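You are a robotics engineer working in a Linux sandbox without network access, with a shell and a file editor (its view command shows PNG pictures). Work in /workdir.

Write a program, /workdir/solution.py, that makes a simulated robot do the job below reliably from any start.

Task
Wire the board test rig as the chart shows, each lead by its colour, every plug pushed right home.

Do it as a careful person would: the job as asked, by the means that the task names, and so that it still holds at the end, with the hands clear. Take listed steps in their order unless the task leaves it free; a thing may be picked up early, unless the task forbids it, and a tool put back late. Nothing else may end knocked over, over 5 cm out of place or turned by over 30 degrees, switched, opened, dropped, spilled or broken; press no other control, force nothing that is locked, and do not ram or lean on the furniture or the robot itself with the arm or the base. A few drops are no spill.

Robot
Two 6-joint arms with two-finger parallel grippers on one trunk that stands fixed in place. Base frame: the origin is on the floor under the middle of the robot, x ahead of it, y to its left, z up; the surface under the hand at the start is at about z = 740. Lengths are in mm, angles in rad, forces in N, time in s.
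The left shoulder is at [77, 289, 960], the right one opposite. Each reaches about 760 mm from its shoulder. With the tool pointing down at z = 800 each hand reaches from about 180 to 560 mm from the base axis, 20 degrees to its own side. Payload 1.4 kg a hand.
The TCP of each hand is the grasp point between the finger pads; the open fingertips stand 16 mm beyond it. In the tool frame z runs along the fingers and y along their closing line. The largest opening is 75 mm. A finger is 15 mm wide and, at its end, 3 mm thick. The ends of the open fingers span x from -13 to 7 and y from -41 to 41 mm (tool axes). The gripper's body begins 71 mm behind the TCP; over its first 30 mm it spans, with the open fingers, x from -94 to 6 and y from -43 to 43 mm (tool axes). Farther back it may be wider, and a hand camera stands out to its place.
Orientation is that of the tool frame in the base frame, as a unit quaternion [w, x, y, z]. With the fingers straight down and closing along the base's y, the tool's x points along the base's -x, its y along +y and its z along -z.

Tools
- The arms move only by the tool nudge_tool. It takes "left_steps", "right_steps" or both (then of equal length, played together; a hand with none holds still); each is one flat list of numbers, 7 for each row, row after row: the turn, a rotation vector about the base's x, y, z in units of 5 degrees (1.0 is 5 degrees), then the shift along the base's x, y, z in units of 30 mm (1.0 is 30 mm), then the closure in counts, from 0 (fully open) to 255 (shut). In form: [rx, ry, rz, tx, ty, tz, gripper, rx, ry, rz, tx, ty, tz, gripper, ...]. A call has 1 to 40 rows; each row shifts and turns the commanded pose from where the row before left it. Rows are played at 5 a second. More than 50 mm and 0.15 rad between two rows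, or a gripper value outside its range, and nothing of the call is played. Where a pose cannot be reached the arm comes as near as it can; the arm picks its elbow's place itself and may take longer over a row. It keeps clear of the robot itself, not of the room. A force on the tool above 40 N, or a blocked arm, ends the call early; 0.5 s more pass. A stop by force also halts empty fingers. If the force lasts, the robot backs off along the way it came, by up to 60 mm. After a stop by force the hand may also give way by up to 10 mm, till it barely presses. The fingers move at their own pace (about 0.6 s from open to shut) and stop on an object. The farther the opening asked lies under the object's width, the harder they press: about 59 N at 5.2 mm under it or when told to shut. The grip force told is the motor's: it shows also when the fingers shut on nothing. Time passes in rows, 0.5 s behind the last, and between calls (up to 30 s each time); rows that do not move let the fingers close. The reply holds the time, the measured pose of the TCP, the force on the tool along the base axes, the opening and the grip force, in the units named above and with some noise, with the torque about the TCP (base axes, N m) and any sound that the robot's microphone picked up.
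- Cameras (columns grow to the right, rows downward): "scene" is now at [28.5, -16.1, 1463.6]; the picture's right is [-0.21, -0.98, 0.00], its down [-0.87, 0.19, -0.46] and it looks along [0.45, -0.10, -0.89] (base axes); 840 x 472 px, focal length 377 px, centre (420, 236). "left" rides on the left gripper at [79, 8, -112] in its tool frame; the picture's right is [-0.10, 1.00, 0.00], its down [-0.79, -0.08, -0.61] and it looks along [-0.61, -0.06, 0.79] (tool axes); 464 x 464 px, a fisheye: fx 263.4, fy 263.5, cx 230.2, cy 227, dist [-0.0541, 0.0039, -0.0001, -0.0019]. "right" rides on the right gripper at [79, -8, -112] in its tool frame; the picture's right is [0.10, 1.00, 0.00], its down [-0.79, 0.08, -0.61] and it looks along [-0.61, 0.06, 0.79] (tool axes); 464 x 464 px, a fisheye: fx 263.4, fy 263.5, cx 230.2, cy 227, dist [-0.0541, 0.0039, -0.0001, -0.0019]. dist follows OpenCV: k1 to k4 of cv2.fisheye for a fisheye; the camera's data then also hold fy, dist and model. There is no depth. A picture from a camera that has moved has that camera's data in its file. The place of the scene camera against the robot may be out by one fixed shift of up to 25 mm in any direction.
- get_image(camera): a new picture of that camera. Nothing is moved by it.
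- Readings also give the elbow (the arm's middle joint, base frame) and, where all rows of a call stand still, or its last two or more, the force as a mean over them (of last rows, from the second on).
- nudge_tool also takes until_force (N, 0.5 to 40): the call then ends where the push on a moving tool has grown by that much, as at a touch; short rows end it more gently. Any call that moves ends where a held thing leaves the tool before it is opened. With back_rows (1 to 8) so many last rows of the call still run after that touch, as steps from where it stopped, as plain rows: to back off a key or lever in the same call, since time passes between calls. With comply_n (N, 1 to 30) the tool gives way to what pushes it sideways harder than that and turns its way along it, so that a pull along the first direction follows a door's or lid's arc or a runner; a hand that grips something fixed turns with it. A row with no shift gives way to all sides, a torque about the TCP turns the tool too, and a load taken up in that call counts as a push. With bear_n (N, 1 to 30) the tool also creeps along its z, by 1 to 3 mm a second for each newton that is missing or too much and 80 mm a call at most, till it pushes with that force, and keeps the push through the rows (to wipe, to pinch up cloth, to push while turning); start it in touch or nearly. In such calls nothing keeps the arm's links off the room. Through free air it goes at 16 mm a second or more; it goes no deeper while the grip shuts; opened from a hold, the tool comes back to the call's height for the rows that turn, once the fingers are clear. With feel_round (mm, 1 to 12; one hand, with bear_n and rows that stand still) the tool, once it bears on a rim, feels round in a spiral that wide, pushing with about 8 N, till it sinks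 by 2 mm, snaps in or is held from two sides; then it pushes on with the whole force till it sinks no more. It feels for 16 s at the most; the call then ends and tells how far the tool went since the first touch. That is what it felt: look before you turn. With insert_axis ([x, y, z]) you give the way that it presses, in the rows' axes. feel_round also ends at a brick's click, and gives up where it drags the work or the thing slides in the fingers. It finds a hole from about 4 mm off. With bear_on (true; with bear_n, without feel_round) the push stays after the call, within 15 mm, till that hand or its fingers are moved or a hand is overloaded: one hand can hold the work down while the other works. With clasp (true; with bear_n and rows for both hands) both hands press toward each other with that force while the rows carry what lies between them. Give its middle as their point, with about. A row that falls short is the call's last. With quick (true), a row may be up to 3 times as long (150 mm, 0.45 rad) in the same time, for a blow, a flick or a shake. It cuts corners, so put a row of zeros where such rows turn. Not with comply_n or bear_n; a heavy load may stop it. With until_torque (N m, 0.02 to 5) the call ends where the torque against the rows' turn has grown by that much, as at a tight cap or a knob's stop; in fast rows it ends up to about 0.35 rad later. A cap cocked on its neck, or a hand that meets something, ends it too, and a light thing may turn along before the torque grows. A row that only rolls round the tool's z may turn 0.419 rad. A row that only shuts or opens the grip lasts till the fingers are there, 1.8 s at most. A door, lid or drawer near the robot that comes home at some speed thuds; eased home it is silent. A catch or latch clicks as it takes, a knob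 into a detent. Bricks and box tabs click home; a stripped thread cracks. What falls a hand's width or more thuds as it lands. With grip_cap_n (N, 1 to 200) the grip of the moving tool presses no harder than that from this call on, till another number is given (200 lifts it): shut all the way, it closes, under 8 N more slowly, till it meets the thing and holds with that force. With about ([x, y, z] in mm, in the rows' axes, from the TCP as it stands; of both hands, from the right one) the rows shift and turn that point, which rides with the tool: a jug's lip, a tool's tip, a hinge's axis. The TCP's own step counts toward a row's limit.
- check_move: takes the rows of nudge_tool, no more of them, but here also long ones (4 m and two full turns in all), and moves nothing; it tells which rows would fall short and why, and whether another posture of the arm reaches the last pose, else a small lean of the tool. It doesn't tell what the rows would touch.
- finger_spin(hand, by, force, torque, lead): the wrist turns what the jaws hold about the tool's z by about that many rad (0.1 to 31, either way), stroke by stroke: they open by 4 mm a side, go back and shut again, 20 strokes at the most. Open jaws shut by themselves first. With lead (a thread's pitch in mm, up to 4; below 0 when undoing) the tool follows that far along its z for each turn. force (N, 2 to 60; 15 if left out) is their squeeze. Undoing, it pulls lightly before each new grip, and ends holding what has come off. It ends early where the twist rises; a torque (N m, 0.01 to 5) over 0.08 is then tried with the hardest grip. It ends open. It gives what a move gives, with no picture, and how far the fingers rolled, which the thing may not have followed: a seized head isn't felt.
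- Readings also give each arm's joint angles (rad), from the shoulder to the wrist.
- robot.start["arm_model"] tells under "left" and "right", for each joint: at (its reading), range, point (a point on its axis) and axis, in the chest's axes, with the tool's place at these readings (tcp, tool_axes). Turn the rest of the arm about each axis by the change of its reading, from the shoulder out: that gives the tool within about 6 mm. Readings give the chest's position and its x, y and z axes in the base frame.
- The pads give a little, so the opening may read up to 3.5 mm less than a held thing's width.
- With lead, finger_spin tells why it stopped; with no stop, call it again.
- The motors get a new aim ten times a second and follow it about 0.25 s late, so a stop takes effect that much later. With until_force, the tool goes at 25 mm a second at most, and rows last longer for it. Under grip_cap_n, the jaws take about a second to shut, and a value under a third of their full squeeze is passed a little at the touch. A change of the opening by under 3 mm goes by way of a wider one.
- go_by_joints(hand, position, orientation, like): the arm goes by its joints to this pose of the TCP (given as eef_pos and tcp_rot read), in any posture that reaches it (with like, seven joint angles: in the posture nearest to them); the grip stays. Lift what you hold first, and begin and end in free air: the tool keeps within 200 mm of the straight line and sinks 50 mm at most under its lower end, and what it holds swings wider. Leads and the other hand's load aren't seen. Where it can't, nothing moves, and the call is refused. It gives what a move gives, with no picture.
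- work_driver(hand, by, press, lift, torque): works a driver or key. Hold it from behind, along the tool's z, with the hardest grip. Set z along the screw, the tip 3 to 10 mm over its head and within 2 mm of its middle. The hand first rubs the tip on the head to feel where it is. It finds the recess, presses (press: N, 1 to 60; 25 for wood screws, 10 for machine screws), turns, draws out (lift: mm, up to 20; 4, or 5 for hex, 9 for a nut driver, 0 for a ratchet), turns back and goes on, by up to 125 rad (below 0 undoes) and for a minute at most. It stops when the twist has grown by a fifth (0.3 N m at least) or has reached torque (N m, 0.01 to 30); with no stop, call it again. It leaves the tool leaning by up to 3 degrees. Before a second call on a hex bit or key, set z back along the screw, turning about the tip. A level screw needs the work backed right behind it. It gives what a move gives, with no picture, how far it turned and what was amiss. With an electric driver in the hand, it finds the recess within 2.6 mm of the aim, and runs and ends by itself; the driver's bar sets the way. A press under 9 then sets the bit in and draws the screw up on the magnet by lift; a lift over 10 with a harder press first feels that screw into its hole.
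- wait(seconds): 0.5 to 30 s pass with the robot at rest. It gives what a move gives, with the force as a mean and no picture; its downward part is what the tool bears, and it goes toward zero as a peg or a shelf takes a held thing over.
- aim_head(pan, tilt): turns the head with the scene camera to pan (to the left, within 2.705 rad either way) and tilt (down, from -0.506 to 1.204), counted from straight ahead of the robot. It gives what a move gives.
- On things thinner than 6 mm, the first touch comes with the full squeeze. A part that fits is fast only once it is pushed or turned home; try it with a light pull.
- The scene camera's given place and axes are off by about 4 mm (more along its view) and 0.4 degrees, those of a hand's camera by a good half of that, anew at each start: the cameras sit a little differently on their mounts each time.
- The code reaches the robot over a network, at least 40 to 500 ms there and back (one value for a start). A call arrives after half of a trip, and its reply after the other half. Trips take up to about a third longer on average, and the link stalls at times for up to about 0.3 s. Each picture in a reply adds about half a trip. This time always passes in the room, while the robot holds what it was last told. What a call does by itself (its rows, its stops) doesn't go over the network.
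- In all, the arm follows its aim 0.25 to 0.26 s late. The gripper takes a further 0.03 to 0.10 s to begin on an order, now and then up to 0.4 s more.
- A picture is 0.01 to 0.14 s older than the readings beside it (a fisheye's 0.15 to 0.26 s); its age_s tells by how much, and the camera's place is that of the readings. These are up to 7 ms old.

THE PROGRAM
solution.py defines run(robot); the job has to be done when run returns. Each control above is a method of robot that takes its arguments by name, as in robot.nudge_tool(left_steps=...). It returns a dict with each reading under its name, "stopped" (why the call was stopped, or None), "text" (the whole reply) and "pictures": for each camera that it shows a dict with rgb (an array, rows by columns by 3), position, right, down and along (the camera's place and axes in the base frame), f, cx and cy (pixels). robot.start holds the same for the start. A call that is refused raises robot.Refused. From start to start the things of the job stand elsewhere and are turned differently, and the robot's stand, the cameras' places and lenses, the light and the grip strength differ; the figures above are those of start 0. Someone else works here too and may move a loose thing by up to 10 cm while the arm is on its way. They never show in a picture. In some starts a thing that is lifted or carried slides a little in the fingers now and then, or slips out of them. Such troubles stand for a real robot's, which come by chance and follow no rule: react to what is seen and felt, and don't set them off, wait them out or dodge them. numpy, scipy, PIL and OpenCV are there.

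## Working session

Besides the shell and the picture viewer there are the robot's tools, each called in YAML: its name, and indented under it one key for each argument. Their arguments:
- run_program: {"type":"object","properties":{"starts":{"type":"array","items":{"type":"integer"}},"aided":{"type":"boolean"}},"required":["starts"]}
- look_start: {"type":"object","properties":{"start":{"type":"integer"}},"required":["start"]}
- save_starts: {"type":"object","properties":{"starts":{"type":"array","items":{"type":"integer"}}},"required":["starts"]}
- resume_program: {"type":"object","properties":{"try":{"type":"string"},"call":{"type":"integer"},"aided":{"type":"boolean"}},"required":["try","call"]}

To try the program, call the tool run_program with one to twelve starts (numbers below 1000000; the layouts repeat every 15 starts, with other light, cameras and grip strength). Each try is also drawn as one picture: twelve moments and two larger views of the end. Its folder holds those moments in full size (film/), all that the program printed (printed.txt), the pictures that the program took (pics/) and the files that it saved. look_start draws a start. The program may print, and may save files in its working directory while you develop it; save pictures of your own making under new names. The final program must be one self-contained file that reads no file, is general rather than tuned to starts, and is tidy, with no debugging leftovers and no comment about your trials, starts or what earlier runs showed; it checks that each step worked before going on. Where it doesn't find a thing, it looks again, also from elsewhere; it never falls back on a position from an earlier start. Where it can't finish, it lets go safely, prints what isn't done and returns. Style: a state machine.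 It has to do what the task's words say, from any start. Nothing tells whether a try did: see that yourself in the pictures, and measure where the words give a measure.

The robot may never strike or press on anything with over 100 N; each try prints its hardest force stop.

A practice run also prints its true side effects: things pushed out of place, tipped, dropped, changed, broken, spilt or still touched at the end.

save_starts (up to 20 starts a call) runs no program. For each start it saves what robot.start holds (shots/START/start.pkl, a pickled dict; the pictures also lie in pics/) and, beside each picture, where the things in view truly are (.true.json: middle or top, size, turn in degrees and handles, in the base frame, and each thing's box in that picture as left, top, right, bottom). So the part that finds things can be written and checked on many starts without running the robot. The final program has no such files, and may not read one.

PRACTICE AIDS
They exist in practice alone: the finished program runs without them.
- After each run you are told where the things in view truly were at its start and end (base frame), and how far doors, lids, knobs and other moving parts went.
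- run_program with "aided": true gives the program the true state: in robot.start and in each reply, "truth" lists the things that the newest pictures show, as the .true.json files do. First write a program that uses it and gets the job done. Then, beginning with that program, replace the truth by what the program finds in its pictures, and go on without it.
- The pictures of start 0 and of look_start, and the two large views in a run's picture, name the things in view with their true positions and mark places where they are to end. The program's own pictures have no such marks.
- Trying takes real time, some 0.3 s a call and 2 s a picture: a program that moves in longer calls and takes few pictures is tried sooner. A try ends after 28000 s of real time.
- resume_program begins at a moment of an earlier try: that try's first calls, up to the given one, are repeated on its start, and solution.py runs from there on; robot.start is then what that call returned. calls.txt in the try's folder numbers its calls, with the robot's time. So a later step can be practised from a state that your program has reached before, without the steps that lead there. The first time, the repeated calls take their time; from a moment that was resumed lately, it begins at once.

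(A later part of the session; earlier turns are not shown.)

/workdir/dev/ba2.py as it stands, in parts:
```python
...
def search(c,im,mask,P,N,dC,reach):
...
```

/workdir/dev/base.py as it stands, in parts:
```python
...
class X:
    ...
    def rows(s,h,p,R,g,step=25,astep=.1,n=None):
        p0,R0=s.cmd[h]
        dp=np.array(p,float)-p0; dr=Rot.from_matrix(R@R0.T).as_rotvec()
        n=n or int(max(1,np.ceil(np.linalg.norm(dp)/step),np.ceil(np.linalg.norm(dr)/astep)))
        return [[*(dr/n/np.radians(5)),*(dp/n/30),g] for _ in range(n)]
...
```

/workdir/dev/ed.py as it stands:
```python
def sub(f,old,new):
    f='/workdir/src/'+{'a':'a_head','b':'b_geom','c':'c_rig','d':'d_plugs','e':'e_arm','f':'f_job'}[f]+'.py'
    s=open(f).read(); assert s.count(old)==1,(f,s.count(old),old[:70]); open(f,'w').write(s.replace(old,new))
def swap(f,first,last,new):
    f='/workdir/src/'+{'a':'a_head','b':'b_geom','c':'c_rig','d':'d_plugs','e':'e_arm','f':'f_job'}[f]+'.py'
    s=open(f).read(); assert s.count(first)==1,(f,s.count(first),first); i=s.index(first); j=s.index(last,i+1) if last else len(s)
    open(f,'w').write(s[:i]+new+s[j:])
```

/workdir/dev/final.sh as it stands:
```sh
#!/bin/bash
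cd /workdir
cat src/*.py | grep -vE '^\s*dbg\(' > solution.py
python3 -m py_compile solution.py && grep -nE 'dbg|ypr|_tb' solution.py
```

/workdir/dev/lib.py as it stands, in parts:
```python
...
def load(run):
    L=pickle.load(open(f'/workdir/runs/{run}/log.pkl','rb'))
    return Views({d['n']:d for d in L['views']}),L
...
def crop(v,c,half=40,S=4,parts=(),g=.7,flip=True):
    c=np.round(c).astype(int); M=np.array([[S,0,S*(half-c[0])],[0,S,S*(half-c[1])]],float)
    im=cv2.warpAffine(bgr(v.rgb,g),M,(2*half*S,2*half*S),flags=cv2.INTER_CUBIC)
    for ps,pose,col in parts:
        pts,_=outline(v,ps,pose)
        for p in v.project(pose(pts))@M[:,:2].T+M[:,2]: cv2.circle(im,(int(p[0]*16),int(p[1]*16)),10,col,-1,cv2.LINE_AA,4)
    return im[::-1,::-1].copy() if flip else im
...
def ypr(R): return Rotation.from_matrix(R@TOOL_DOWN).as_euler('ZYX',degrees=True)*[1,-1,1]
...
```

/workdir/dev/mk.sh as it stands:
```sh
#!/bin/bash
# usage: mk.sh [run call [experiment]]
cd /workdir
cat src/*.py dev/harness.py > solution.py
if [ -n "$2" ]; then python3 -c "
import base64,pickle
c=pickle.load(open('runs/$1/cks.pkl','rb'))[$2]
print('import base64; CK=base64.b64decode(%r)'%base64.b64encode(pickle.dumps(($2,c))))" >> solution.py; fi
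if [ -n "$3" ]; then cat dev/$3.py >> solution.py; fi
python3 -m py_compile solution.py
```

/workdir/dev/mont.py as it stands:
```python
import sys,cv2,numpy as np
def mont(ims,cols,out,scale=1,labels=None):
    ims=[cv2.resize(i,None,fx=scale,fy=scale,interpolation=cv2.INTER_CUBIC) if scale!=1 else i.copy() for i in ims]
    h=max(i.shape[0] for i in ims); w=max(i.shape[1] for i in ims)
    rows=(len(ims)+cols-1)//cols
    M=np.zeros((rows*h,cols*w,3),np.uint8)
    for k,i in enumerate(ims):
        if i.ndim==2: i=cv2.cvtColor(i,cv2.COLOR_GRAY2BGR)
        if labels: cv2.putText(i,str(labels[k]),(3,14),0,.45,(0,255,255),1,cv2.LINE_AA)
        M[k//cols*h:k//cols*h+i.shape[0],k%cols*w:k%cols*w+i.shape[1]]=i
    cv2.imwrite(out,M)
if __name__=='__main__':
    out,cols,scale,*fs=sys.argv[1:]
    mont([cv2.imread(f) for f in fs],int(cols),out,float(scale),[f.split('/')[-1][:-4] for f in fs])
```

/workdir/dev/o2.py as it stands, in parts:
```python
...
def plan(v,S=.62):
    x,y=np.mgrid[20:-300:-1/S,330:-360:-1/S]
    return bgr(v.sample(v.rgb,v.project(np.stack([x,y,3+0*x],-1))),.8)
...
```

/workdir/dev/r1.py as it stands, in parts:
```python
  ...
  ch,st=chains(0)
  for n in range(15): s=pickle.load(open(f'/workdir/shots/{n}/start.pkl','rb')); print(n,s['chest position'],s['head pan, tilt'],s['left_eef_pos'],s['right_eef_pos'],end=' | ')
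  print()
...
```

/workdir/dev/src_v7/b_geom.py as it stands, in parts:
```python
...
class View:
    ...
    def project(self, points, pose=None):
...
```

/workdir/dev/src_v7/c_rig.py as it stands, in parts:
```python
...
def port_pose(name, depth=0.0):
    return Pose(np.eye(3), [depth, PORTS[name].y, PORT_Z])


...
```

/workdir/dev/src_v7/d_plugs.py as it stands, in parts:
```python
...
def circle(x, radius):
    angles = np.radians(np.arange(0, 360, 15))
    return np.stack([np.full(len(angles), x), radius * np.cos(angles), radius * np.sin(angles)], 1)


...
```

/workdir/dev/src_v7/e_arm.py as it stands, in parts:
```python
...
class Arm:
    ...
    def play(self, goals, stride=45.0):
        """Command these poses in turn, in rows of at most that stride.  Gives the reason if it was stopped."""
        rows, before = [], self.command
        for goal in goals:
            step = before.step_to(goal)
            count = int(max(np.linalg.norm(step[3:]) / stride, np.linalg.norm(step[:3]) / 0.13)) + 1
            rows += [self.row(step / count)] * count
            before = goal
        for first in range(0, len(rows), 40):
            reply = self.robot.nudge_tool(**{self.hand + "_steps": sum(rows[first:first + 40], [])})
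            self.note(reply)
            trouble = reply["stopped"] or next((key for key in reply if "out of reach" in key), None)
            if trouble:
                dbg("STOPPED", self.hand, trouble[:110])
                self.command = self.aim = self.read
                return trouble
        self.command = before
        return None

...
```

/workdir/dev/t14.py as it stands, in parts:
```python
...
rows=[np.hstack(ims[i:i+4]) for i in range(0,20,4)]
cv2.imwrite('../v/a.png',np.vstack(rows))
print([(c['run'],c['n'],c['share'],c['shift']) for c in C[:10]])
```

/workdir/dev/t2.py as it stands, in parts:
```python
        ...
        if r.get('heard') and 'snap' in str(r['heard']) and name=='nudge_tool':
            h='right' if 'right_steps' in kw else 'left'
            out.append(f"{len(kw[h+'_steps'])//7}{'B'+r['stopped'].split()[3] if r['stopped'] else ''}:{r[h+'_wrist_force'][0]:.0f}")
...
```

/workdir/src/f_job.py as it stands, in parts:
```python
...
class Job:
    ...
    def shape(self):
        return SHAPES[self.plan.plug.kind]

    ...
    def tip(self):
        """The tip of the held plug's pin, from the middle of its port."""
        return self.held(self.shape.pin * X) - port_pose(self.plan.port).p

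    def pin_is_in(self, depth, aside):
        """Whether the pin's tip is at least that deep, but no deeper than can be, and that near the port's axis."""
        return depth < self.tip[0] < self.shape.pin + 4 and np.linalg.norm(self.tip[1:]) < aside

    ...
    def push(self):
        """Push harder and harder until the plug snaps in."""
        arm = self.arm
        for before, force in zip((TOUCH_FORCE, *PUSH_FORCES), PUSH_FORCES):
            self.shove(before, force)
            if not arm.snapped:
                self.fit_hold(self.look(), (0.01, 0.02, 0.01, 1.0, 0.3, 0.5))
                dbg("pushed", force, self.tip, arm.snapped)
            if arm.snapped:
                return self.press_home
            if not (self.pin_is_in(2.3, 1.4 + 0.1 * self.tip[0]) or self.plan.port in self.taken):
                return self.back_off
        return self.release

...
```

View /workdir/v/a.png

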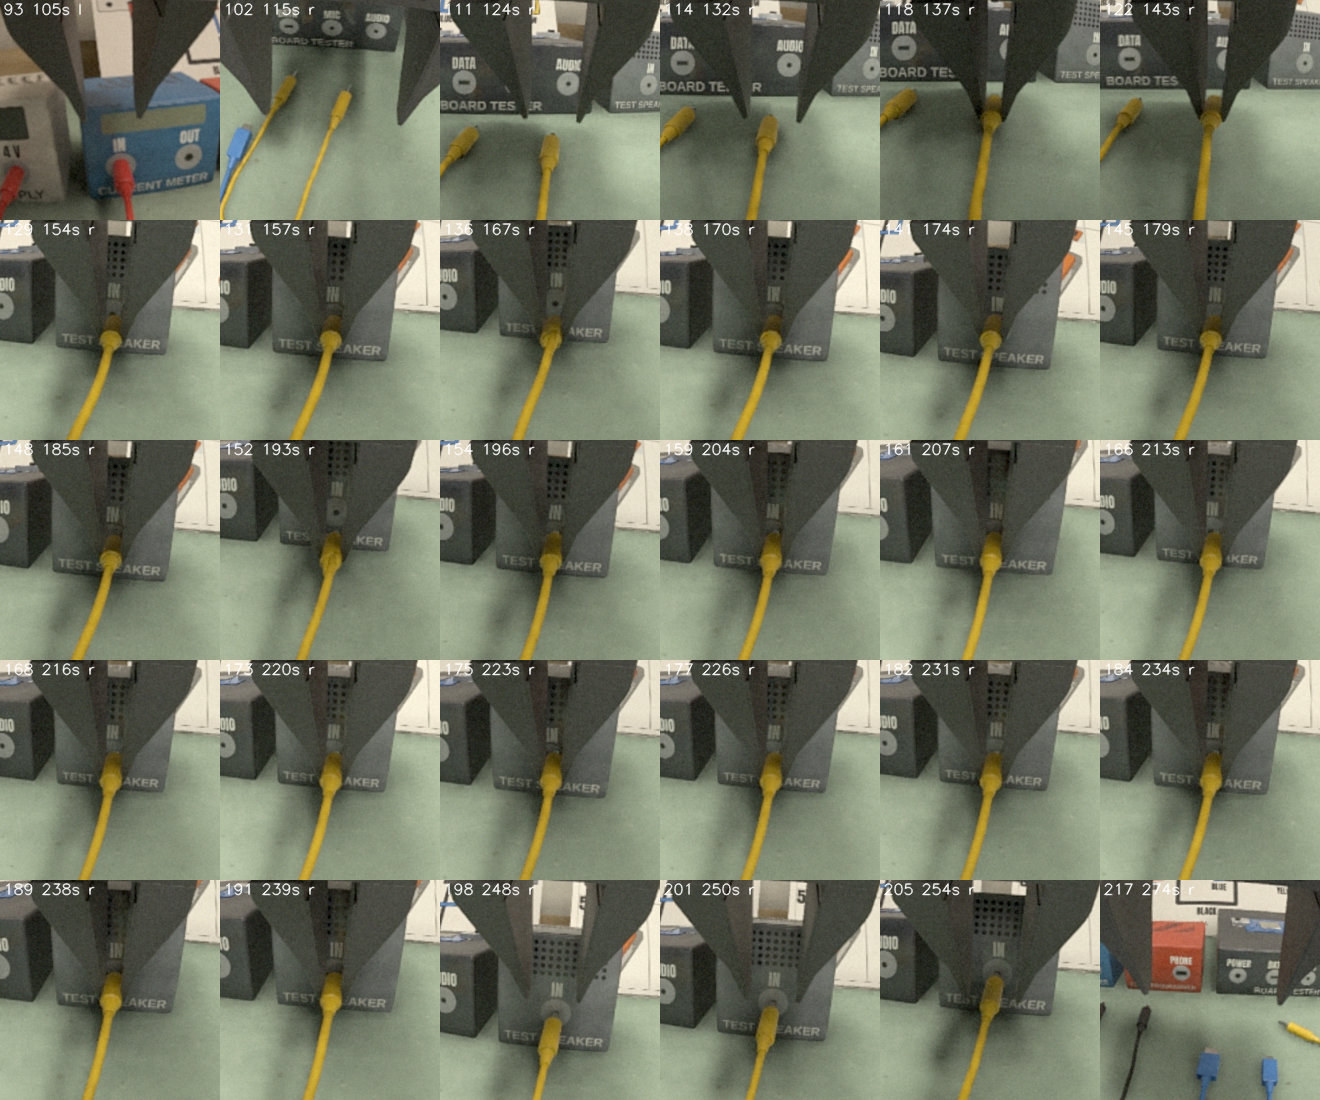

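```bash
cd /workdir; dev/mk.sh
```

```text
(no output)
```

run_program:
  starts: [214]

```text
start 214: the program ran to its end; ended at 433 s after 366 calls; force stops 1, the hardest at 40 N; side effects: none; picture: runs/037_start214/film.png
truly, at the start (base frame, mm): red lead middle [238.0, 123.0, 743.0]; red plug middle [332.0, 126.0, 746.0], turned -106.0 degrees; red plug middle [317.0, 72.0, 746.0], turned -106.0 degrees; black lead middle [313.0, 18.0, 743.0]; black plug middle [401.0, 48.0, 746.0], turned -88.0 degrees; black plug middle [403.0, -8.0, 746.0], turned -88.0 degrees; blue lead middle [250.0, -99.0, 742.0]; blue plug middle [342.0, -81.0, 744.0], turned -97.0 degrees; blue plug middle [334.0, -136.0, 744.0], turned -97.0 degrees; yellow lead middle [305.0, -170.0, 743.0]; yellow plug middle [400.0, -166.0, 745.0], turned -105.0 degrees; yellow plug middle [386.0, -220.0, 745.0], turned -105.0 degrees
truly, at the end (base frame, mm): red lead middle [363.0, 163.0, 758.0]; red plug middle [451.0, 200.0, 770.0], turned -90.0 degrees; red plug middle [451.0, 125.0, 770.0], turned -91.0 degrees; black lead middle [375.0, -19.0, 762.0]; black plug middle [450.0, 75.0, 771.0], turned -89.0 degrees; black plug middle [450.0, -112.0, 770.0], turned -91.0 degrees; blue lead middle [365.0, -100.0, 757.0]; blue plug middle [450.0, -43.0, 770.0], turned -89.0 degrees; blue plug middle [449.0, -158.0, 770.0], turned -91.0 degrees; yellow lead middle [363.0, -293.0, 759.0]; yellow plug middle [453.0, -250.0, 770.0], turned -90.0 degrees; yellow plug middle [452.0, -335.0, 770.0], turned -90.0 degrees; orange back cover middle [366.0, -550.0, 768.0], turned -90.0 degrees; rugged phone middle [385.0, -550.0, 759.0], turned -90.0 degrees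; burnt port board middle [315.0, -690.0, 756.0], turned -90.0 degrees; board rest middle [315.0, -690.0, 746.0], turned -90.0 degrees
All leads are plugged in and home.
```

```bash
cd /workdir; dev/final.sh; md5sum solution.py; python3 dev/sum.py 037; awk '$1>=97 && $1<=160' runs/037_start214/dbg.txt | cut -c1-140 | grep -v " room \| plugs \|state s\|state n\|state c"
```

```text
6e0390f28a02c63101d466cbdee71c11  solution.py
037:214 | 16 L:4V x * | 51 L:IN * | 94 R:IN p p m * FORCE@135 | 149 R:AUDIO * | 188 R:PHONE * | 229 R:DATA * | 264 R:POWER slid@279 * | 303 L:OUT * || 366 calls 433s 
 100   114 track [ -65.98 -180.23    5.2 ] [-14.45  -0.82  -0.1 ] share 0.92
 100   114 down 0.74 -1.16 0.22 False
 100   114 state grip
 101   115 gap 9.50
 102   115 hold [ 0.   -0.1  -0.29  0.18  0.06  0.06] 0.73 wide [-0.78  0.25  0.18] 0.80
 105   117 hold [ 0.   -0.28  0.06  0.08 -0.13  0.21] 0.73 wide [-1.67  0.73  0.3 ] 0.77
 107   117 attitude [ 0. -0.  0.]
 108   121 state aim
 109   121 hold [-0.01 -0.46  0.05 -0.07  0.17 -0.12] 0.59 wide [-1.38 -0.08  0.07] 0.63
 113   127 off [-0.15  0.09  0.68] 0.80
 113   127 state touch
 115   133 tip [ 3.67 -0.2   0.83] aim [0. 0.]
 115   133 state push
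 117   135 hold [ 0.   -0.25  0.27 -0.13 -0.05 -0.11] 0.73 wide [ 0.06 -0.2  -0.18] 0.75
 117   135 pushed 13.00 [ 4.   -0.1   0.64] False
 118   139 STOPPED right stopped in row 9 (right hand): the arm was blocked; the commanded pose is now the measured one
 119   139 hold [-0.    0.33 -0.08 -0.21  0.08 -0.18] 0.80 wide [ 1.25 -0.18 -0.43] 0.80
 119   139 pushed 17.00 [-10.09  -0.01  -4.27] False
 119   139 state back_off
 120   140 state aim
 121   140 hold [-0.    0.22  0.27  0.08 -0.04  0.17] 0.73 wide [0.01 0.21 0.15] 0.78
 131   154 off [-0.42  1.56 -0.67] 0.70
 131   154 state touch
 133   160 tip [10.08  1.91 -0.68] aim [0. 0.]
 133   160 state push
 134   163 TEXT ['heard: snap']
 134   163 state press_home
 135   165 STOPPED right stopped in row 9 (right hand): the force on the tool passed its limit at 40 N (the readings are from after the
 135   165 state release
 139   168 seat speaker IN [ 0.34  0.03 -0.  ] share 1.00
 149   175 track [ -58.97 -125.14    5.42] [47.88  0.27 -0.01] share 0.92
 149   175 state approach
 149   175 plan right tester AUDIO [39.  0.  0.] 17 True
 151   178 track [ -58.72 -125.23    4.83] [47.91 -2.11  0.07] share 0.98
 151   178 beside inf 27.00
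 155   184 track [ -58.7  -125.25    4.88] [48.13 -1.6   0.05] share 1.00
 155   184 down 1.47 -0.32 0.32 False
 155   184 state grip
 156   185 gap 9.50
 157   185 hold [ 0.   -0.44 -0.08 -0.09  0.14 -0.02] 0.88 wide [-1.41  0.08  0.04] 0.92
 160   187 hold [-0.   -0.25  0.27 -0.01 -0.06 -0.07] 0.83 wide [-0.63  0.1  -0.09] 0.89
```

```bash
cd /workdir/dev; grep " calibrate [lr]" ../runs/037_start214/dbg.txt; python3 - <<'E'
from lib import *
V,L=load('037_start214')
for c in L['calls']:
    if c[0] in(114,116,118,132,134,135) and c[1]=='nudge_tool':
        r=c[3]; rows=np.array(c[2]['right_steps']).reshape(-1,7)
        print(c[0],r['right_eef_pos'],r['right_wrist_force'],r['right_finger_gap'],'sum',rows[:,3:6].sum(0)*30,np.array(r['right_joint angles']))
ims=[]
for n in (109,113,115,117,119,131,133,139):
    v=V[n]; d=v.d
    c=v.project(port_pose('speaker IN').p+[-12,0,0]) if n in(139,) else v.project(v.tool([0,0,6]))
    im=crop(v,c,half=34,S=5,g=.55,flip=False); c=np.round(c).astype(int)
    def dot(p,col):
        p=(p-c+34)*5; cv2.circle(im,(int(p[0]),int(p[1])),1,col,-1,cv2.LINE_AA)
    for dr in d['draw']:
        for p in dr: dot(p,(0,0,255))
    a=np.radians(np.arange(0,360,15))
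    for r in(10.5,2.15):
        for p in v.project(port_pose('speaker IN').p+np.stack([0*a,r*np.sin(a),r*np.cos(a)],1)): dot(p,(255,255,0))
    im=im[::-1,::-1].copy(); cv2.putText(im,f"{n} reg {d['share']:.2f}",(3,14),0,.5,(255,255,255),1,cv2.LINE_AA); ims.append(im)
    print(n,d['tool'][1],ypr(d['tool'][0]),d['read'][1])
cv2.imwrite('../v/a.png',np.vstack([np.hstack(ims[:4]),np.hstack(ims[4:])]))
E
```

```text
  10     9 calibrate left [ 1.28  1.39 -3.32] 0.99
  88   101 calibrate right [-0.46 -0.43  0.11] 0.92
114 [432.2, -336.3, 780.3] [-8.5, 1.2, 0.7] 9.5 sum [65.36 -3.14 40.72] [-0.12  0.39  0.    2.37 -0.25  1.5  -0.09]
116 [434.6, -335.3, 781.7] [-16.8, 0.6, 3.9] 9.5 sum [41.35 -1.7  39.37] [-0.11  0.39  0.    2.34 -0.21  1.5  -0.09]
118 [419.9, -335.3, 777.1] [-2.1, -0.9, 2.2] 9.5 sum [23.66  0.97 31.28] [-0.11  0.39  0.    2.33 -0.13  1.51 -0.09]
132 [438.8, -333.5, 778.1] [-3.7, 0.0, 0.2] 9.5 sum [69.25 -4.12 39.66] [-0.11  0.41  0.    2.36 -0.27  1.5  -0.08]
134 [448.8, -333.1, 780.5] [-21.3, 0.6, 6.8] 9.5 sum [61.65  2.32 43.13] [-0.1   0.44  0.    2.25 -0.14  1.52 -0.07]
135 [444.2, -334.0, 779.3] [-0.5, 0.9, -1.0] 9.5 sum [25.33  0.23 23.14] [-0.1   0.44  0.    2.23 -0.08  1.52 -0.09]
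109 [ -50.84 -289.92   41.37] [ 0.03 37.41  0.39] [ 412.4 -334.7  777.6]
113 [ -43.43 -292.14   42.86] [ 0.23 37.65  0.03] [ 419.6 -335.8  779.5]
115 [ -32.72 -292.42   42.7 ] [ 0.31 38.15 -0.08] [ 432.2 -336.3  780.3]
117 [ -32.06 -292.46   43.15] [ 0.37 37.21  0.09] [ 434.6 -335.3  781.7]
119 [ -45.   -292.09   40.87] [-0.19 33.36  0.09] [ 419.9 -335.3  777.1]
131 [ -43.48 -290.48   43.4 ] [-0.34 37.78  0.2 ] [ 420.6 -334.8  779.3]
133 [ -26.28 -290.55   40.66] [ 0.43 39.25  0.08] [ 438.8 -333.5  778.1]
139 [ -25.59 -292.17   90.89] [ 0.03 35.   -0.46] [ 441.3 -335.3  827.2]
```

View /workdir/v/a.png

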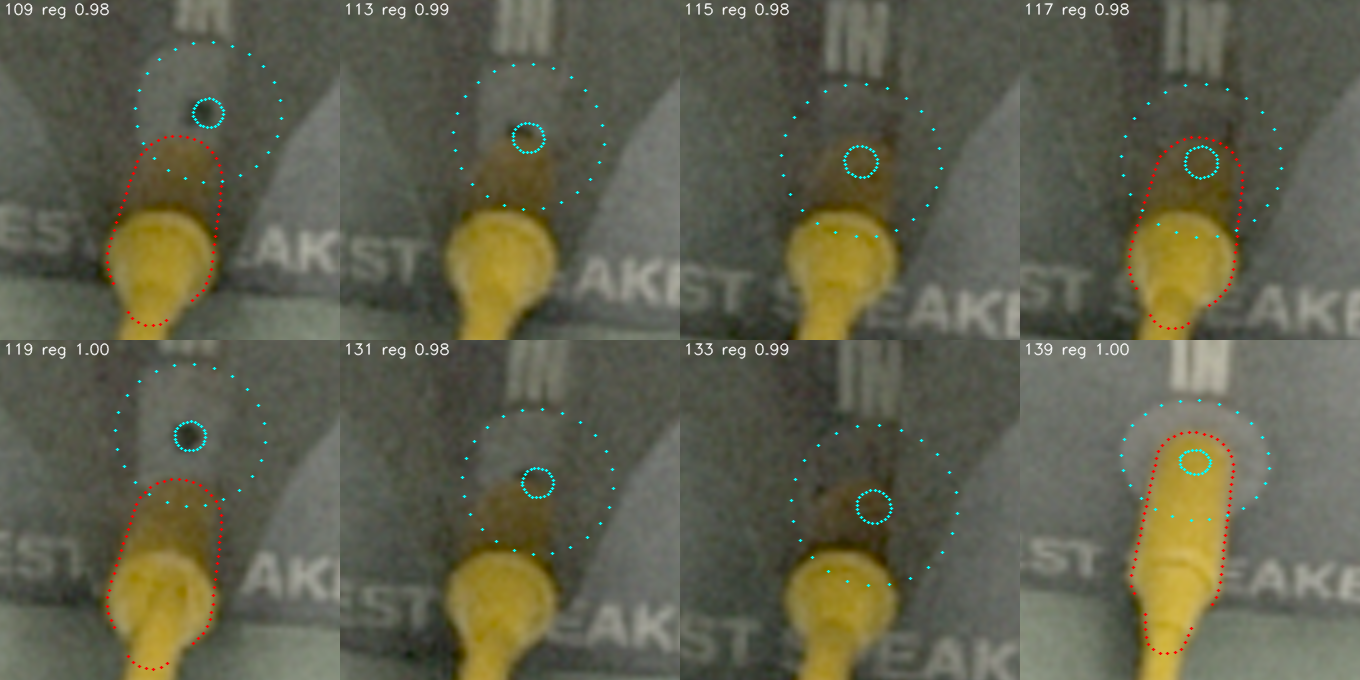

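```bash
cd /workdir/dev; cat > t16.py <<'E'
import glob,re
PIN={'4':10,'IN':10,'OUT':10,'POWER':10,'PHONE':9,'DATA':6,'AUDIO':12}
tot=0
for d in sorted(glob.glob('../runs/02[6-9]*')+glob.glob('../runs/03[0-57]*')):
    try: L=open(d+'/dbg.txt').read().split('\n')
    except: continue
    cur=None; port=None
    for l in L:
        w=l.split()
        if len(w)<4: continue
        if w[2]=='plan': port=w[4]+' '+w[5]; pin=12 if w[4]=='speaker' else PIN[w[5]]
        if w[2]=='tip': cur=[d.split('/')[-1],w[0],port,pin,'t'+re.search(r'\[(.*?)\]',l)[1].split()[0]]; tot+=1
        elif cur and w[2]=='pushed': cur.append('p%d:'%float(w[3])+re.search(r'\[(.*?)\]',l)[1].split()[0])
        elif cur and w[2]=='state' and w[3] in('back_off','release','press_home'):
            if len(cur)>5: print(*cur,w[3])
            cur=None
print(tot)
E
python3 t16.py
```

```text
027_start18 293 tester POWER 10 t3.54 p13:3.72 back_off
027_start19 122 speaker IN 12 t3.1 p13:13.29 release
027_start22 155 supply 4 10 t6.13 p13:8.15 p17:8.23 p22:8.39 release
027_start7 159 supply 4 10 t5.3 p13:7.95 release
028_start107 154 speaker IN 12 t8.73 p13:11.33 release
028_start113 123 tester AUDIO 12 t6.19 p13:10.64 release
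028_start117 111 speaker IN 12 t7.88 p13:12.24 release
028_start117 263 meter OUT 10 t4.98 p13:6.94 release
028_start117 301 tester POWER 10 t9.42 p13:11.57 p17:9.54 p22:9.57 release
030_start123 123 speaker IN 12 t3.66 p13:12.25 release
030_start127 401 supply 4 10 t5.48 p13:9.37 release
030_start127 568 tester POWER 10 t3.37 p13:9.98 release
030_start142 132 supply 4 10 t5.08 p13:7.59 release
030_start142 174 meter IN 10 t4.94 p13:9. release
030_start146 119 speaker IN 12 t6.2 p13:11.26 release
031_start153 581 meter OUT 10 t10.08 p13:11.13 back_off
031_start153 591 meter OUT 10 t10.56 p13:11.36 back_off
031_start162 304 tester POWER 10 t16.7 p13:16.91 back_off
031_start162 318 tester POWER 10 t16.7 p13:16.93 back_off
031_start162 334 tester POWER 10 t14.6 p13:14.65 back_off
031_start162 348 tester POWER 10 t15.27 p13:13.65 p17:13.7 p22:5.17 back_off
031_start162 364 tester POWER 10 t14.73 p13:10.88 p17:-0.66 back_off
031_start162 380 tester POWER 10 t14.82 p13:-7.4 back_off
031_start162 394 tester POWER 10 t14.37 p13:-7.37 back_off
031_start162 410 tester POWER 10 t14.08 p13:-3.73 back_off
031_start172 167 supply 4 10 t5.55 p13:6.83 release
031_start172 207 meter IN 10 t5.02 p13:7.34 release
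033_start167 155 speaker IN 12 t2.76 p13:3.81 back_off
033_start168 117 speaker IN 12 t4.3 p13:14.59 press_home
033_start169 120 speaker IN 12 t8.19 p13:11.6 press_home
033_start170 122 speaker IN 12 t6.81 p13:11.48 press_home
033_start171 127 speaker IN 12 t8.23 p13:11.42 press_home
033_start177 121 speaker IN 12 t4.22 p13:4.71 back_off
033_start177 310 meter OUT 10 t6.08 p13:8.15 p17:9.13 press_home
033_start183 117 speaker IN 12 t6.38 p13:12.2 press_home
033_start192 113 speaker IN 12 t3.53 p13:12.4 press_home
033_start192 262 meter OUT 10 t6.04 p13:8.17 press_home
034_start174 36 supply 4 10 t3.48 p13:3.75 p17:3.89 p22:4.16 release
034_start174 97 tester AUDIO 12 t5.17 p13:7.59 press_home
034_start175 487 meter OUT 10 t3.74 p13:8.86 back_off
034_start175 505 meter OUT 10 t4.12 p13:10.79 press_home
034_start176 70 speaker IN 12 t5.35 p13:10.21 press_home
034_start176 107 tester AUDIO 12 t8.47 p13:9.78 press_home
034_start178 41 supply 4 10 t2.62 p13:3. p17:3.2 p22:3.37 release
034_start179 163 programmer PHONE 9 t3.44 p13:3.55 press_home
034_start179 284 tester POWER 10 t6.15 p13:8.05 press_home
034_start179 498 meter IN 10 t0.69 p13:1.11 back_off
034_start179 510 meter IN 10 t0.73 p13:1.06 back_off
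034_start198 366 meter OUT 10 t7.9 p13:10.47 press_home
035_start202 162 supply 4 10 t5.48 p13:8.3 p17:9.69 p22:10.01 release
035_start203 250 tester DATA 6 t2.66 p13:5.14 p17:5.2 p22:5.27 release
035_start207 119 speaker IN 12 t7.4 p13:12.61 press_home
037_start214 115 speaker IN 12 t3.67 p13:4. p17:-10.09 back_off
589
```

```bash
cd /workdir/dev; python3 - <<'E'
from ed import *
sub('f','''        """Push harder and harder until the plug snaps in."""''','''        """Push harder and harder until the plug snaps in.  A pin that stalls early stands on the panel."""''')
sub('f','''            if not (self.pin_is_in(2.3, 1.4 + 0.1 * self.tip[0]) or self.plan.port in self.taken):''','''            if not (self.pin_is_in(0.55 * self.shape.pin, 1.4 + 0.1 * self.tip[0]) or self.plan.port in self.taken):''')
E
cd ..; dev/mk.sh
```

```text
(no output)
```

run_program:
  starts: [214,223,224,225,229,232]

```text
start 214: the program ran to its end; ended at 428 s after 360 calls; force stops 0; side effects: none; picture: runs/038_start214/film.png
truly, at the start (base frame, mm): red lead middle [238.0, 123.0, 743.0]; red plug middle [332.0, 126.0, 746.0], turned -106.0 degrees; red plug middle [317.0, 72.0, 746.0], turned -106.0 degrees; black lead middle [313.0, 18.0, 743.0]; black plug middle [401.0, 48.0, 746.0], turned -88.0 degrees; black plug middle [403.0, -8.0, 746.0], turned -88.0 degrees; blue lead middle [250.0, -99.0, 742.0]; blue plug middle [342.0, -81.0, 744.0], turned -97.0 degrees; blue plug middle [334.0, -136.0, 744.0], turned -97.0 degrees; yellow lead middle [305.0, -170.0, 743.0]; yellow plug middle [400.0, -166.0, 745.0], turned -105.0 degrees; yellow plug middle [386.0, -220.0, 745.0], turned -105.0 degrees
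truly, at the end (base frame, mm): red lead middle [363.0, 163.0, 760.0]; red plug middle [451.0, 200.0, 770.0], turned -90.0 degrees; red plug middle [451.0, 125.0, 771.0], turned -92.0 degrees; black lead middle [375.0, -19.0, 762.0]; black plug middle [450.0, 75.0, 771.0], turned -90.0 degrees; black plug middle [451.0, -112.0, 770.0], turned -91.0 degrees; blue lead middle [365.0, -100.0, 757.0]; blue plug middle [450.0, -43.0, 770.0], turned -89.0 degrees; blue plug middle [449.0, -158.0, 770.0], turned -91.0 degrees; yellow lead middle [364.0, -292.0, 757.0]; yellow plug middle [453.0, -250.0, 770.0], turned -90.0 degrees; yellow plug middle [453.0, -335.0, 770.0], turned -90.0 degrees; orange back cover middle [366.0, -550.0, 768.0], turned -90.0 degrees; rugged phone middle [385.0, -550.0, 759.0], turned -90.0 degrees; burnt port board middle [315.0, -690.0, 756.0], turned -90.0 degrees; board rest middle [315.0, -690.0, 746.0], turned -90.0 degrees
All leads are plugged in and home.

start 223: the program ran to its end; ended at 510 s after 373 calls; force stops 0; side effects: none; picture: runs/038_start223/film.png
truly, at the start (base frame, mm): red lead middle [309.0, 114.0, 743.0]; red plug middle [392.0, 157.0, 746.0], turned -80.0 degrees; red plug middle [402.0, 102.0, 746.0], turned -80.0 degrees; black lead middle [295.0, -2.0, 743.0]; black plug middle [385.0, 21.0, 746.0], turned -93.0 degrees; black plug middle [383.0, -35.0, 746.0], turned -93.0 degrees; blue lead middle [368.0, -141.0, 742.0]; blue plug middle [443.0, -84.0, 744.0], turned -70.0 degrees; blue plug middle [460.0, -137.0, 744.0], turned -70.0 degrees; yellow lead middle [323.0, -298.0, 743.0]; yellow plug middle [403.0, -245.0, 745.0], turned -73.0 degrees; yellow plug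 middle [419.0, -299.0, 745.0], turned -73.0 degrees; orange back cover middle [416.0, -550.0, 768.0], turned -90.0 degrees; rugged phone middle [435.0, -550.0, 759.0], turned -90.0 degrees
truly, at the end (base frame, mm): red lead middle [413.0, 162.0, 759.0]; red plug middle [501.0, 200.0, 770.0], turned -90.0 degrees; red plug middle [501.0, 125.0, 771.0], turned -91.0 degrees; black lead middle [425.0, -20.0, 763.0]; black plug middle [501.0, 74.0, 771.0], turned -88.0 degrees; black plug middle [500.0, -112.0, 770.0], turned -91.0 degrees; blue lead middle [415.0, -100.0, 757.0]; blue plug middle [500.0, -43.0, 770.0], turned -89.0 degrees; blue plug middle [499.0, -158.0, 770.0], turned -91.0 degrees; yellow lead middle [414.0, -292.0, 757.0]; yellow plug middle [503.0, -250.0, 770.0], turned -90.0 degrees; yellow plug middle [503.0, -335.0, 770.0], turned -90.0 degrees; orange back cover middle [416.0, -550.0, 768.0], turned -90.0 degrees; rugged phone middle [435.0, -550.0, 759.0], turned -90.0 degrees; burnt port board middle [365.0, -690.0, 756.0], turned -90.0 degrees; board rest middle [365.0, -690.0, 746.0], turned -90.0 degrees
All leads are plugged in and home.

start 224: the program ran to its end; ended at 477 s after 379 calls; force stops 0; side effects: none; picture: runs/038_start224/film.png
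truly, at the start (base frame, mm): red lead middle [371.0, 209.0, 743.0]; red plug middle [464.0, 220.0, 746.0], turned -101.0 degrees; red plug middle [454.0, 165.0, 746.0], turned -101.0 degrees; black lead middle [291.0, 11.0, 743.0]; black plug middle [364.0, 70.0, 746.0], turned -68.0 degrees; black plug middle [385.0, 18.0, 746.0], turned -68.0 degrees; blue lead middle [369.0, -184.0, 742.0]; blue plug middle [438.0, -122.0, 744.0], turned -68.0 degrees; blue plug middle [462.0, -174.0, 744.0], turned -65.0 degrees; yellow lead middle [311.0, -208.0, 745.0]; yellow plug middle [405.0, -185.0, 746.0], turned -90.0 degrees; yellow plug middle [399.0, -237.0, 745.0], turned -89.0 degrees; orange back cover middle [416.0, -500.0, 768.0], turned -90.0 degrees; rugged phone middle [435.0, -500.0, 759.0], turned -90.0 degrees
truly, at the end (base frame, mm): red lead middle [413.0, 213.0, 759.0]; red plug middle [501.0, 250.0, 770.0], turned -90.0 degrees; red plug middle [501.0, 175.0, 771.0], turned -92.0 degrees; black lead middle [424.0, 29.0, 764.0]; black plug middle [500.0, 124.0, 771.0], turned -87.0 degrees; black plug middle [500.0, -62.0, 770.0], turned -90.0 degrees; blue lead middle [415.0, -51.0, 758.0]; blue plug middle [500.0, 7.0, 770.0], turned -89.0 degrees; blue plug middle [499.0, -108.0, 770.0], turned -90.0 degrees; yellow lead middle [414.0, -242.0, 757.0]; yellow plug middle [503.0, -200.0, 770.0], turned -90.0 degrees; yellow plug middle [503.0, -285.0, 770.0], turned -90.0 degrees; orange back cover middle [416.0, -500.0, 768.0], turned -90.0 degrees; rugged phone middle [435.0, -500.0, 759.0], turned -90.0 degrees; burnt port board middle [365.0, -640.0, 756.0], turned -90.0 degrees; board rest middle [365.0, -640.0, 746.0], turned -90.0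 degrees
All leads are plugged in and home.

start 225: the program ran to its end; ended at 475 s after 365 calls; force stops 0; side effects: none; picture: runs/038_start225/film.png
truly, at the start (base frame, mm): red lead middle [344.0, 137.0, 743.0]; red plug middle [414.0, 200.0, 746.0], turned -66.0 degrees; red plug middle [437.0, 149.0, 746.0], turned -66.0 degrees; black lead middle [245.0, 6.0, 742.0]; black plug middle [338.0, 2.0, 746.0], turned -109.0 degrees; black plug middle [319.0, -51.0, 746.0], turned -110.0 degrees; blue lead middle [365.0, -48.0, 743.0]; blue plug middle [448.0, -12.0, 744.0], turned -77.0 degrees; blue plug middle [460.0, -67.0, 744.0], turned -77.0 degrees; yellow lead middle [384.0, -278.0, 743.0]; yellow plug middle [476.0, -255.0, 745.0], turned -93.0 degrees; yellow plug middle [473.0, -311.0, 745.0], turned -93.0 degrees; orange back cover middle [416.0, -500.0, 768.0], turned -90.0 degrees; rugged phone middle [435.0, -500.0, 759.0], turned -90.0 degrees
truly, at the end (base frame, mm): red lead middle [413.0, 213.0, 757.0]; red plug middle [501.0, 250.0, 770.0], turned -90.0 degrees; red plug middle [501.0, 175.0, 770.0], turned -91.0 degrees; black lead middle [425.0, 30.0, 763.0]; black plug middle [500.0, 124.0, 771.0], turned -88.0 degrees; black plug middle [500.0, -62.0, 770.0], turned -91.0 degrees; blue lead middle [416.0, -44.0, 758.0]; blue plug middle [500.0, 7.0, 770.0], turned -90.0 degrees; blue plug middle [499.0, -108.0, 770.0], turned -91.0 degrees; yellow lead middle [414.0, -242.0, 758.0]; yellow plug middle [503.0, -200.0, 770.0], turned -90.0 degrees; yellow plug middle [503.0, -285.0, 770.0], turned -90.0 degrees; orange back cover middle [416.0, -500.0, 768.0], turned -90.0 degrees; rugged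 phone middle [435.0, -500.0, 759.0], turned -90.0 degrees; burnt port board middle [365.0, -640.0, 756.0], turned -90.0 degrees; board rest middle [365.0, -640.0, 746.0], turned -90.0 degrees
All leads are plugged in and home.

start 229: the program ran to its end; ended at 480 s after 370 calls; force stops 0; side effects: none; picture: runs/038_start229/film.png
truly, at the start (base frame, mm): red lead middle [238.0, 123.0, 743.0]; red plug middle [332.0, 126.0, 746.0], turned -106.0 degrees; red plug middle [317.0, 72.0, 746.0], turned -106.0 degrees; black lead middle [313.0, 18.0, 743.0]; black plug middle [401.0, 48.0, 746.0], turned -88.0 degrees; black plug middle [403.0, -8.0, 746.0], turned -88.0 degrees; blue lead middle [250.0, -99.0, 742.0]; blue plug middle [342.0, -81.0, 744.0], turned -97.0 degrees; blue plug middle [334.0, -136.0, 744.0], turned -97.0 degrees; yellow lead middle [305.0, -170.0, 743.0]; yellow plug middle [400.0, -166.0, 745.0], turned -105.0 degrees; yellow plug middle [386.0, -220.0, 745.0], turned -105.0 degrees; orange back cover middle [366.0, -550.0, 768.0], turned -90.0 degrees; rugged phone middle [385.0, -550.0, 759.0], turned -90.0 degrees
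truly, at the end (base frame, mm): red lead middle [363.0, 164.0, 759.0]; red plug middle [451.0, 200.0, 770.0], turned -90.0 degrees; red plug middle [450.0, 126.0, 771.0], turned -93.0 degrees; black lead middle [375.0, -19.0, 762.0]; black plug middle [450.0, 75.0, 771.0], turned -90.0 degrees; black plug middle [450.0, -112.0, 771.0], turned -91.0 degrees; blue lead middle [365.0, -100.0, 757.0]; blue plug middle [450.0, -44.0, 770.0], turned -89.0 degrees; blue plug middle [449.0, -158.0, 770.0], turned -91.0 degrees; yellow lead middle [364.0, -292.0, 758.0]; yellow plug middle [453.0, -250.0, 770.0], turned -90.0 degrees; yellow plug middle [453.0, -335.0, 770.0], turned -90.0 degrees; orange back cover middle [366.0, -550.0, 768.0], turned -90.0 degrees; rugged phone middle [385.0, -550.0, 759.0], turned -90.0 degrees; burnt port board middle [315.0, -690.0, 756.0], turned -90.0 degrees; board rest middle [315.0, -690.0, 746.0], turned -90.0 degrees
All leads are plugged in and home.

start 232: the program ran to its end; ended at 476 s after 519 calls; force stops 0; side effects: none; picture: runs/038_start232/film.png
truly, at the start (base frame, mm): red lead middle [275.0, 345.0, 743.0]; red plug middle [297.0, 436.0, 746.0], turned -31.0 degrees; red plug middle [345.0, 407.0, 746.0], turned -31.0 degrees; black lead middle [290.0, 204.0, 743.0]; black plug middle [328.0, 290.0, 746.0], turned -41.0 degrees; black plug middle [370.0, 253.0, 746.0], turned -41.0 degrees; blue lead middle [429.0, 136.0, 742.0]; blue plug middle [450.0, 227.0, 744.0], turned -30.0 degrees; blue plug middle [498.0, 198.0, 744.0], turned -30.0 degrees; yellow lead middle [599.0, 30.0, 743.0]; yellow plug middle [623.0, 122.0, 745.0], turned -32.0 degrees; yellow plug middle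 [670.0, 93.0, 745.0], turned -32.0 degrees; orange back cover middle [754.0, -95.0, 768.0], turned -45.0 degrees; burnt port board middle [817.0, -230.0, 756.0], turned -45.0 degrees; board rest middle [817.0, -230.0, 746.0], turned -45.0 degrees
truly, at the end (base frame, mm): red lead middle [248.0, 406.0, 759.0]; red plug middle [283.0, 494.0, 770.0], turned -44.0 degrees; red plug middle [336.0, 442.0, 771.0], turned -46.0 degrees; black lead middle [384.0, 288.0, 762.0]; black plug middle [371.0, 407.0, 770.0], turned -45.0 degrees; black plug middle [503.0, 275.0, 771.0], turned -46.0 degrees; blue lead middle [435.0, 223.0, 757.0]; blue plug middle [455.0, 324.0, 770.0], turned -45.0 degrees; blue plug middle [535.0, 242.0, 770.0], turned -46.0 degrees; yellow lead middle [570.0, 86.0, 759.0]; yellow plug middle [603.0, 179.0, 770.0], turned -45.0 degrees; yellow plug middle [663.0, 119.0, 770.0], turned -45.0 degrees
All leads are plugged in and home.
```

```bash
cd /workdir; python3 dev/sum.py 038; python3 dev/t16.py 2>/dev/null | head -0; dev/final.sh; rm -rf dev/src_v8; cp -r src dev/src_v8; cp solution.py dev/final_v8.txt; awk 'length>120' solution.py; md5sum solution.py
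```

```text
038:214 | 16 L:4V x * | 53 L:IN[39,12,0] * | 96 R:IN p m p * | 147 R:AUDIO * | 182 R:PHONE x * | 223 R:DATA * | 264 R:POWER slid@275 slid@279 * | 303 L:OUT * || 360 calls 428s 
038:223 | 15 L:4V * | 54 L:IN * | 99 R:AUDIO * | 136 R:IN * | 175 R:PHONE m * | 228 R:DATA * | 267 R:POWER PART slid@284 * | 308 R:OUT * || 373 calls 510s 
038:224 | 16 L:4V * | 55 L:IN * | 98 R:IN * | 137 R:AUDIO n * | 181 R:PHONE * | 224 R:DATA m * | 273 R:POWER slid@288 * x2 | 310 R:OUT[39,-12,0] x att[0,0,15] * || 379 calls 477s 
038:225 | 20 L:4V * | 59 L:IN * | 100 R:AUDIO * | 137 R:IN d * | 174 R:PHONE * | 213 R:DATA * | 254 R:POWER n * x2 | 298 R:OUT * || 365 calls 474s 
038:229 x5 | 24 L:4V x * | 63 L:IN[39,12,0] * | 106 R:IN * | 145 R:AUDIO * | 180 R:PHONE m * | 229 R:DATA * | 266 R:POWER d slid@279 * | 307 L:OUT * || 370 calls 480s 
038:232 x98 | 118 L:4V x28 att[4,0,36] p p p x9 REGRIP@189 * | 215 L:IN * | 252 L:AUDIO[39,0,-12] d * | 297 L:IN[44,-12,0] U U x att[0,0,-27] * | 335 L:PHONE * | 372 L:DATA m * | 417 L:POWER PART * | 464 L:OUT[34,-12,0] * || 519 calls 476s 
ee36b9a2476d594a059cbd4b24f76c58  solution.py
```

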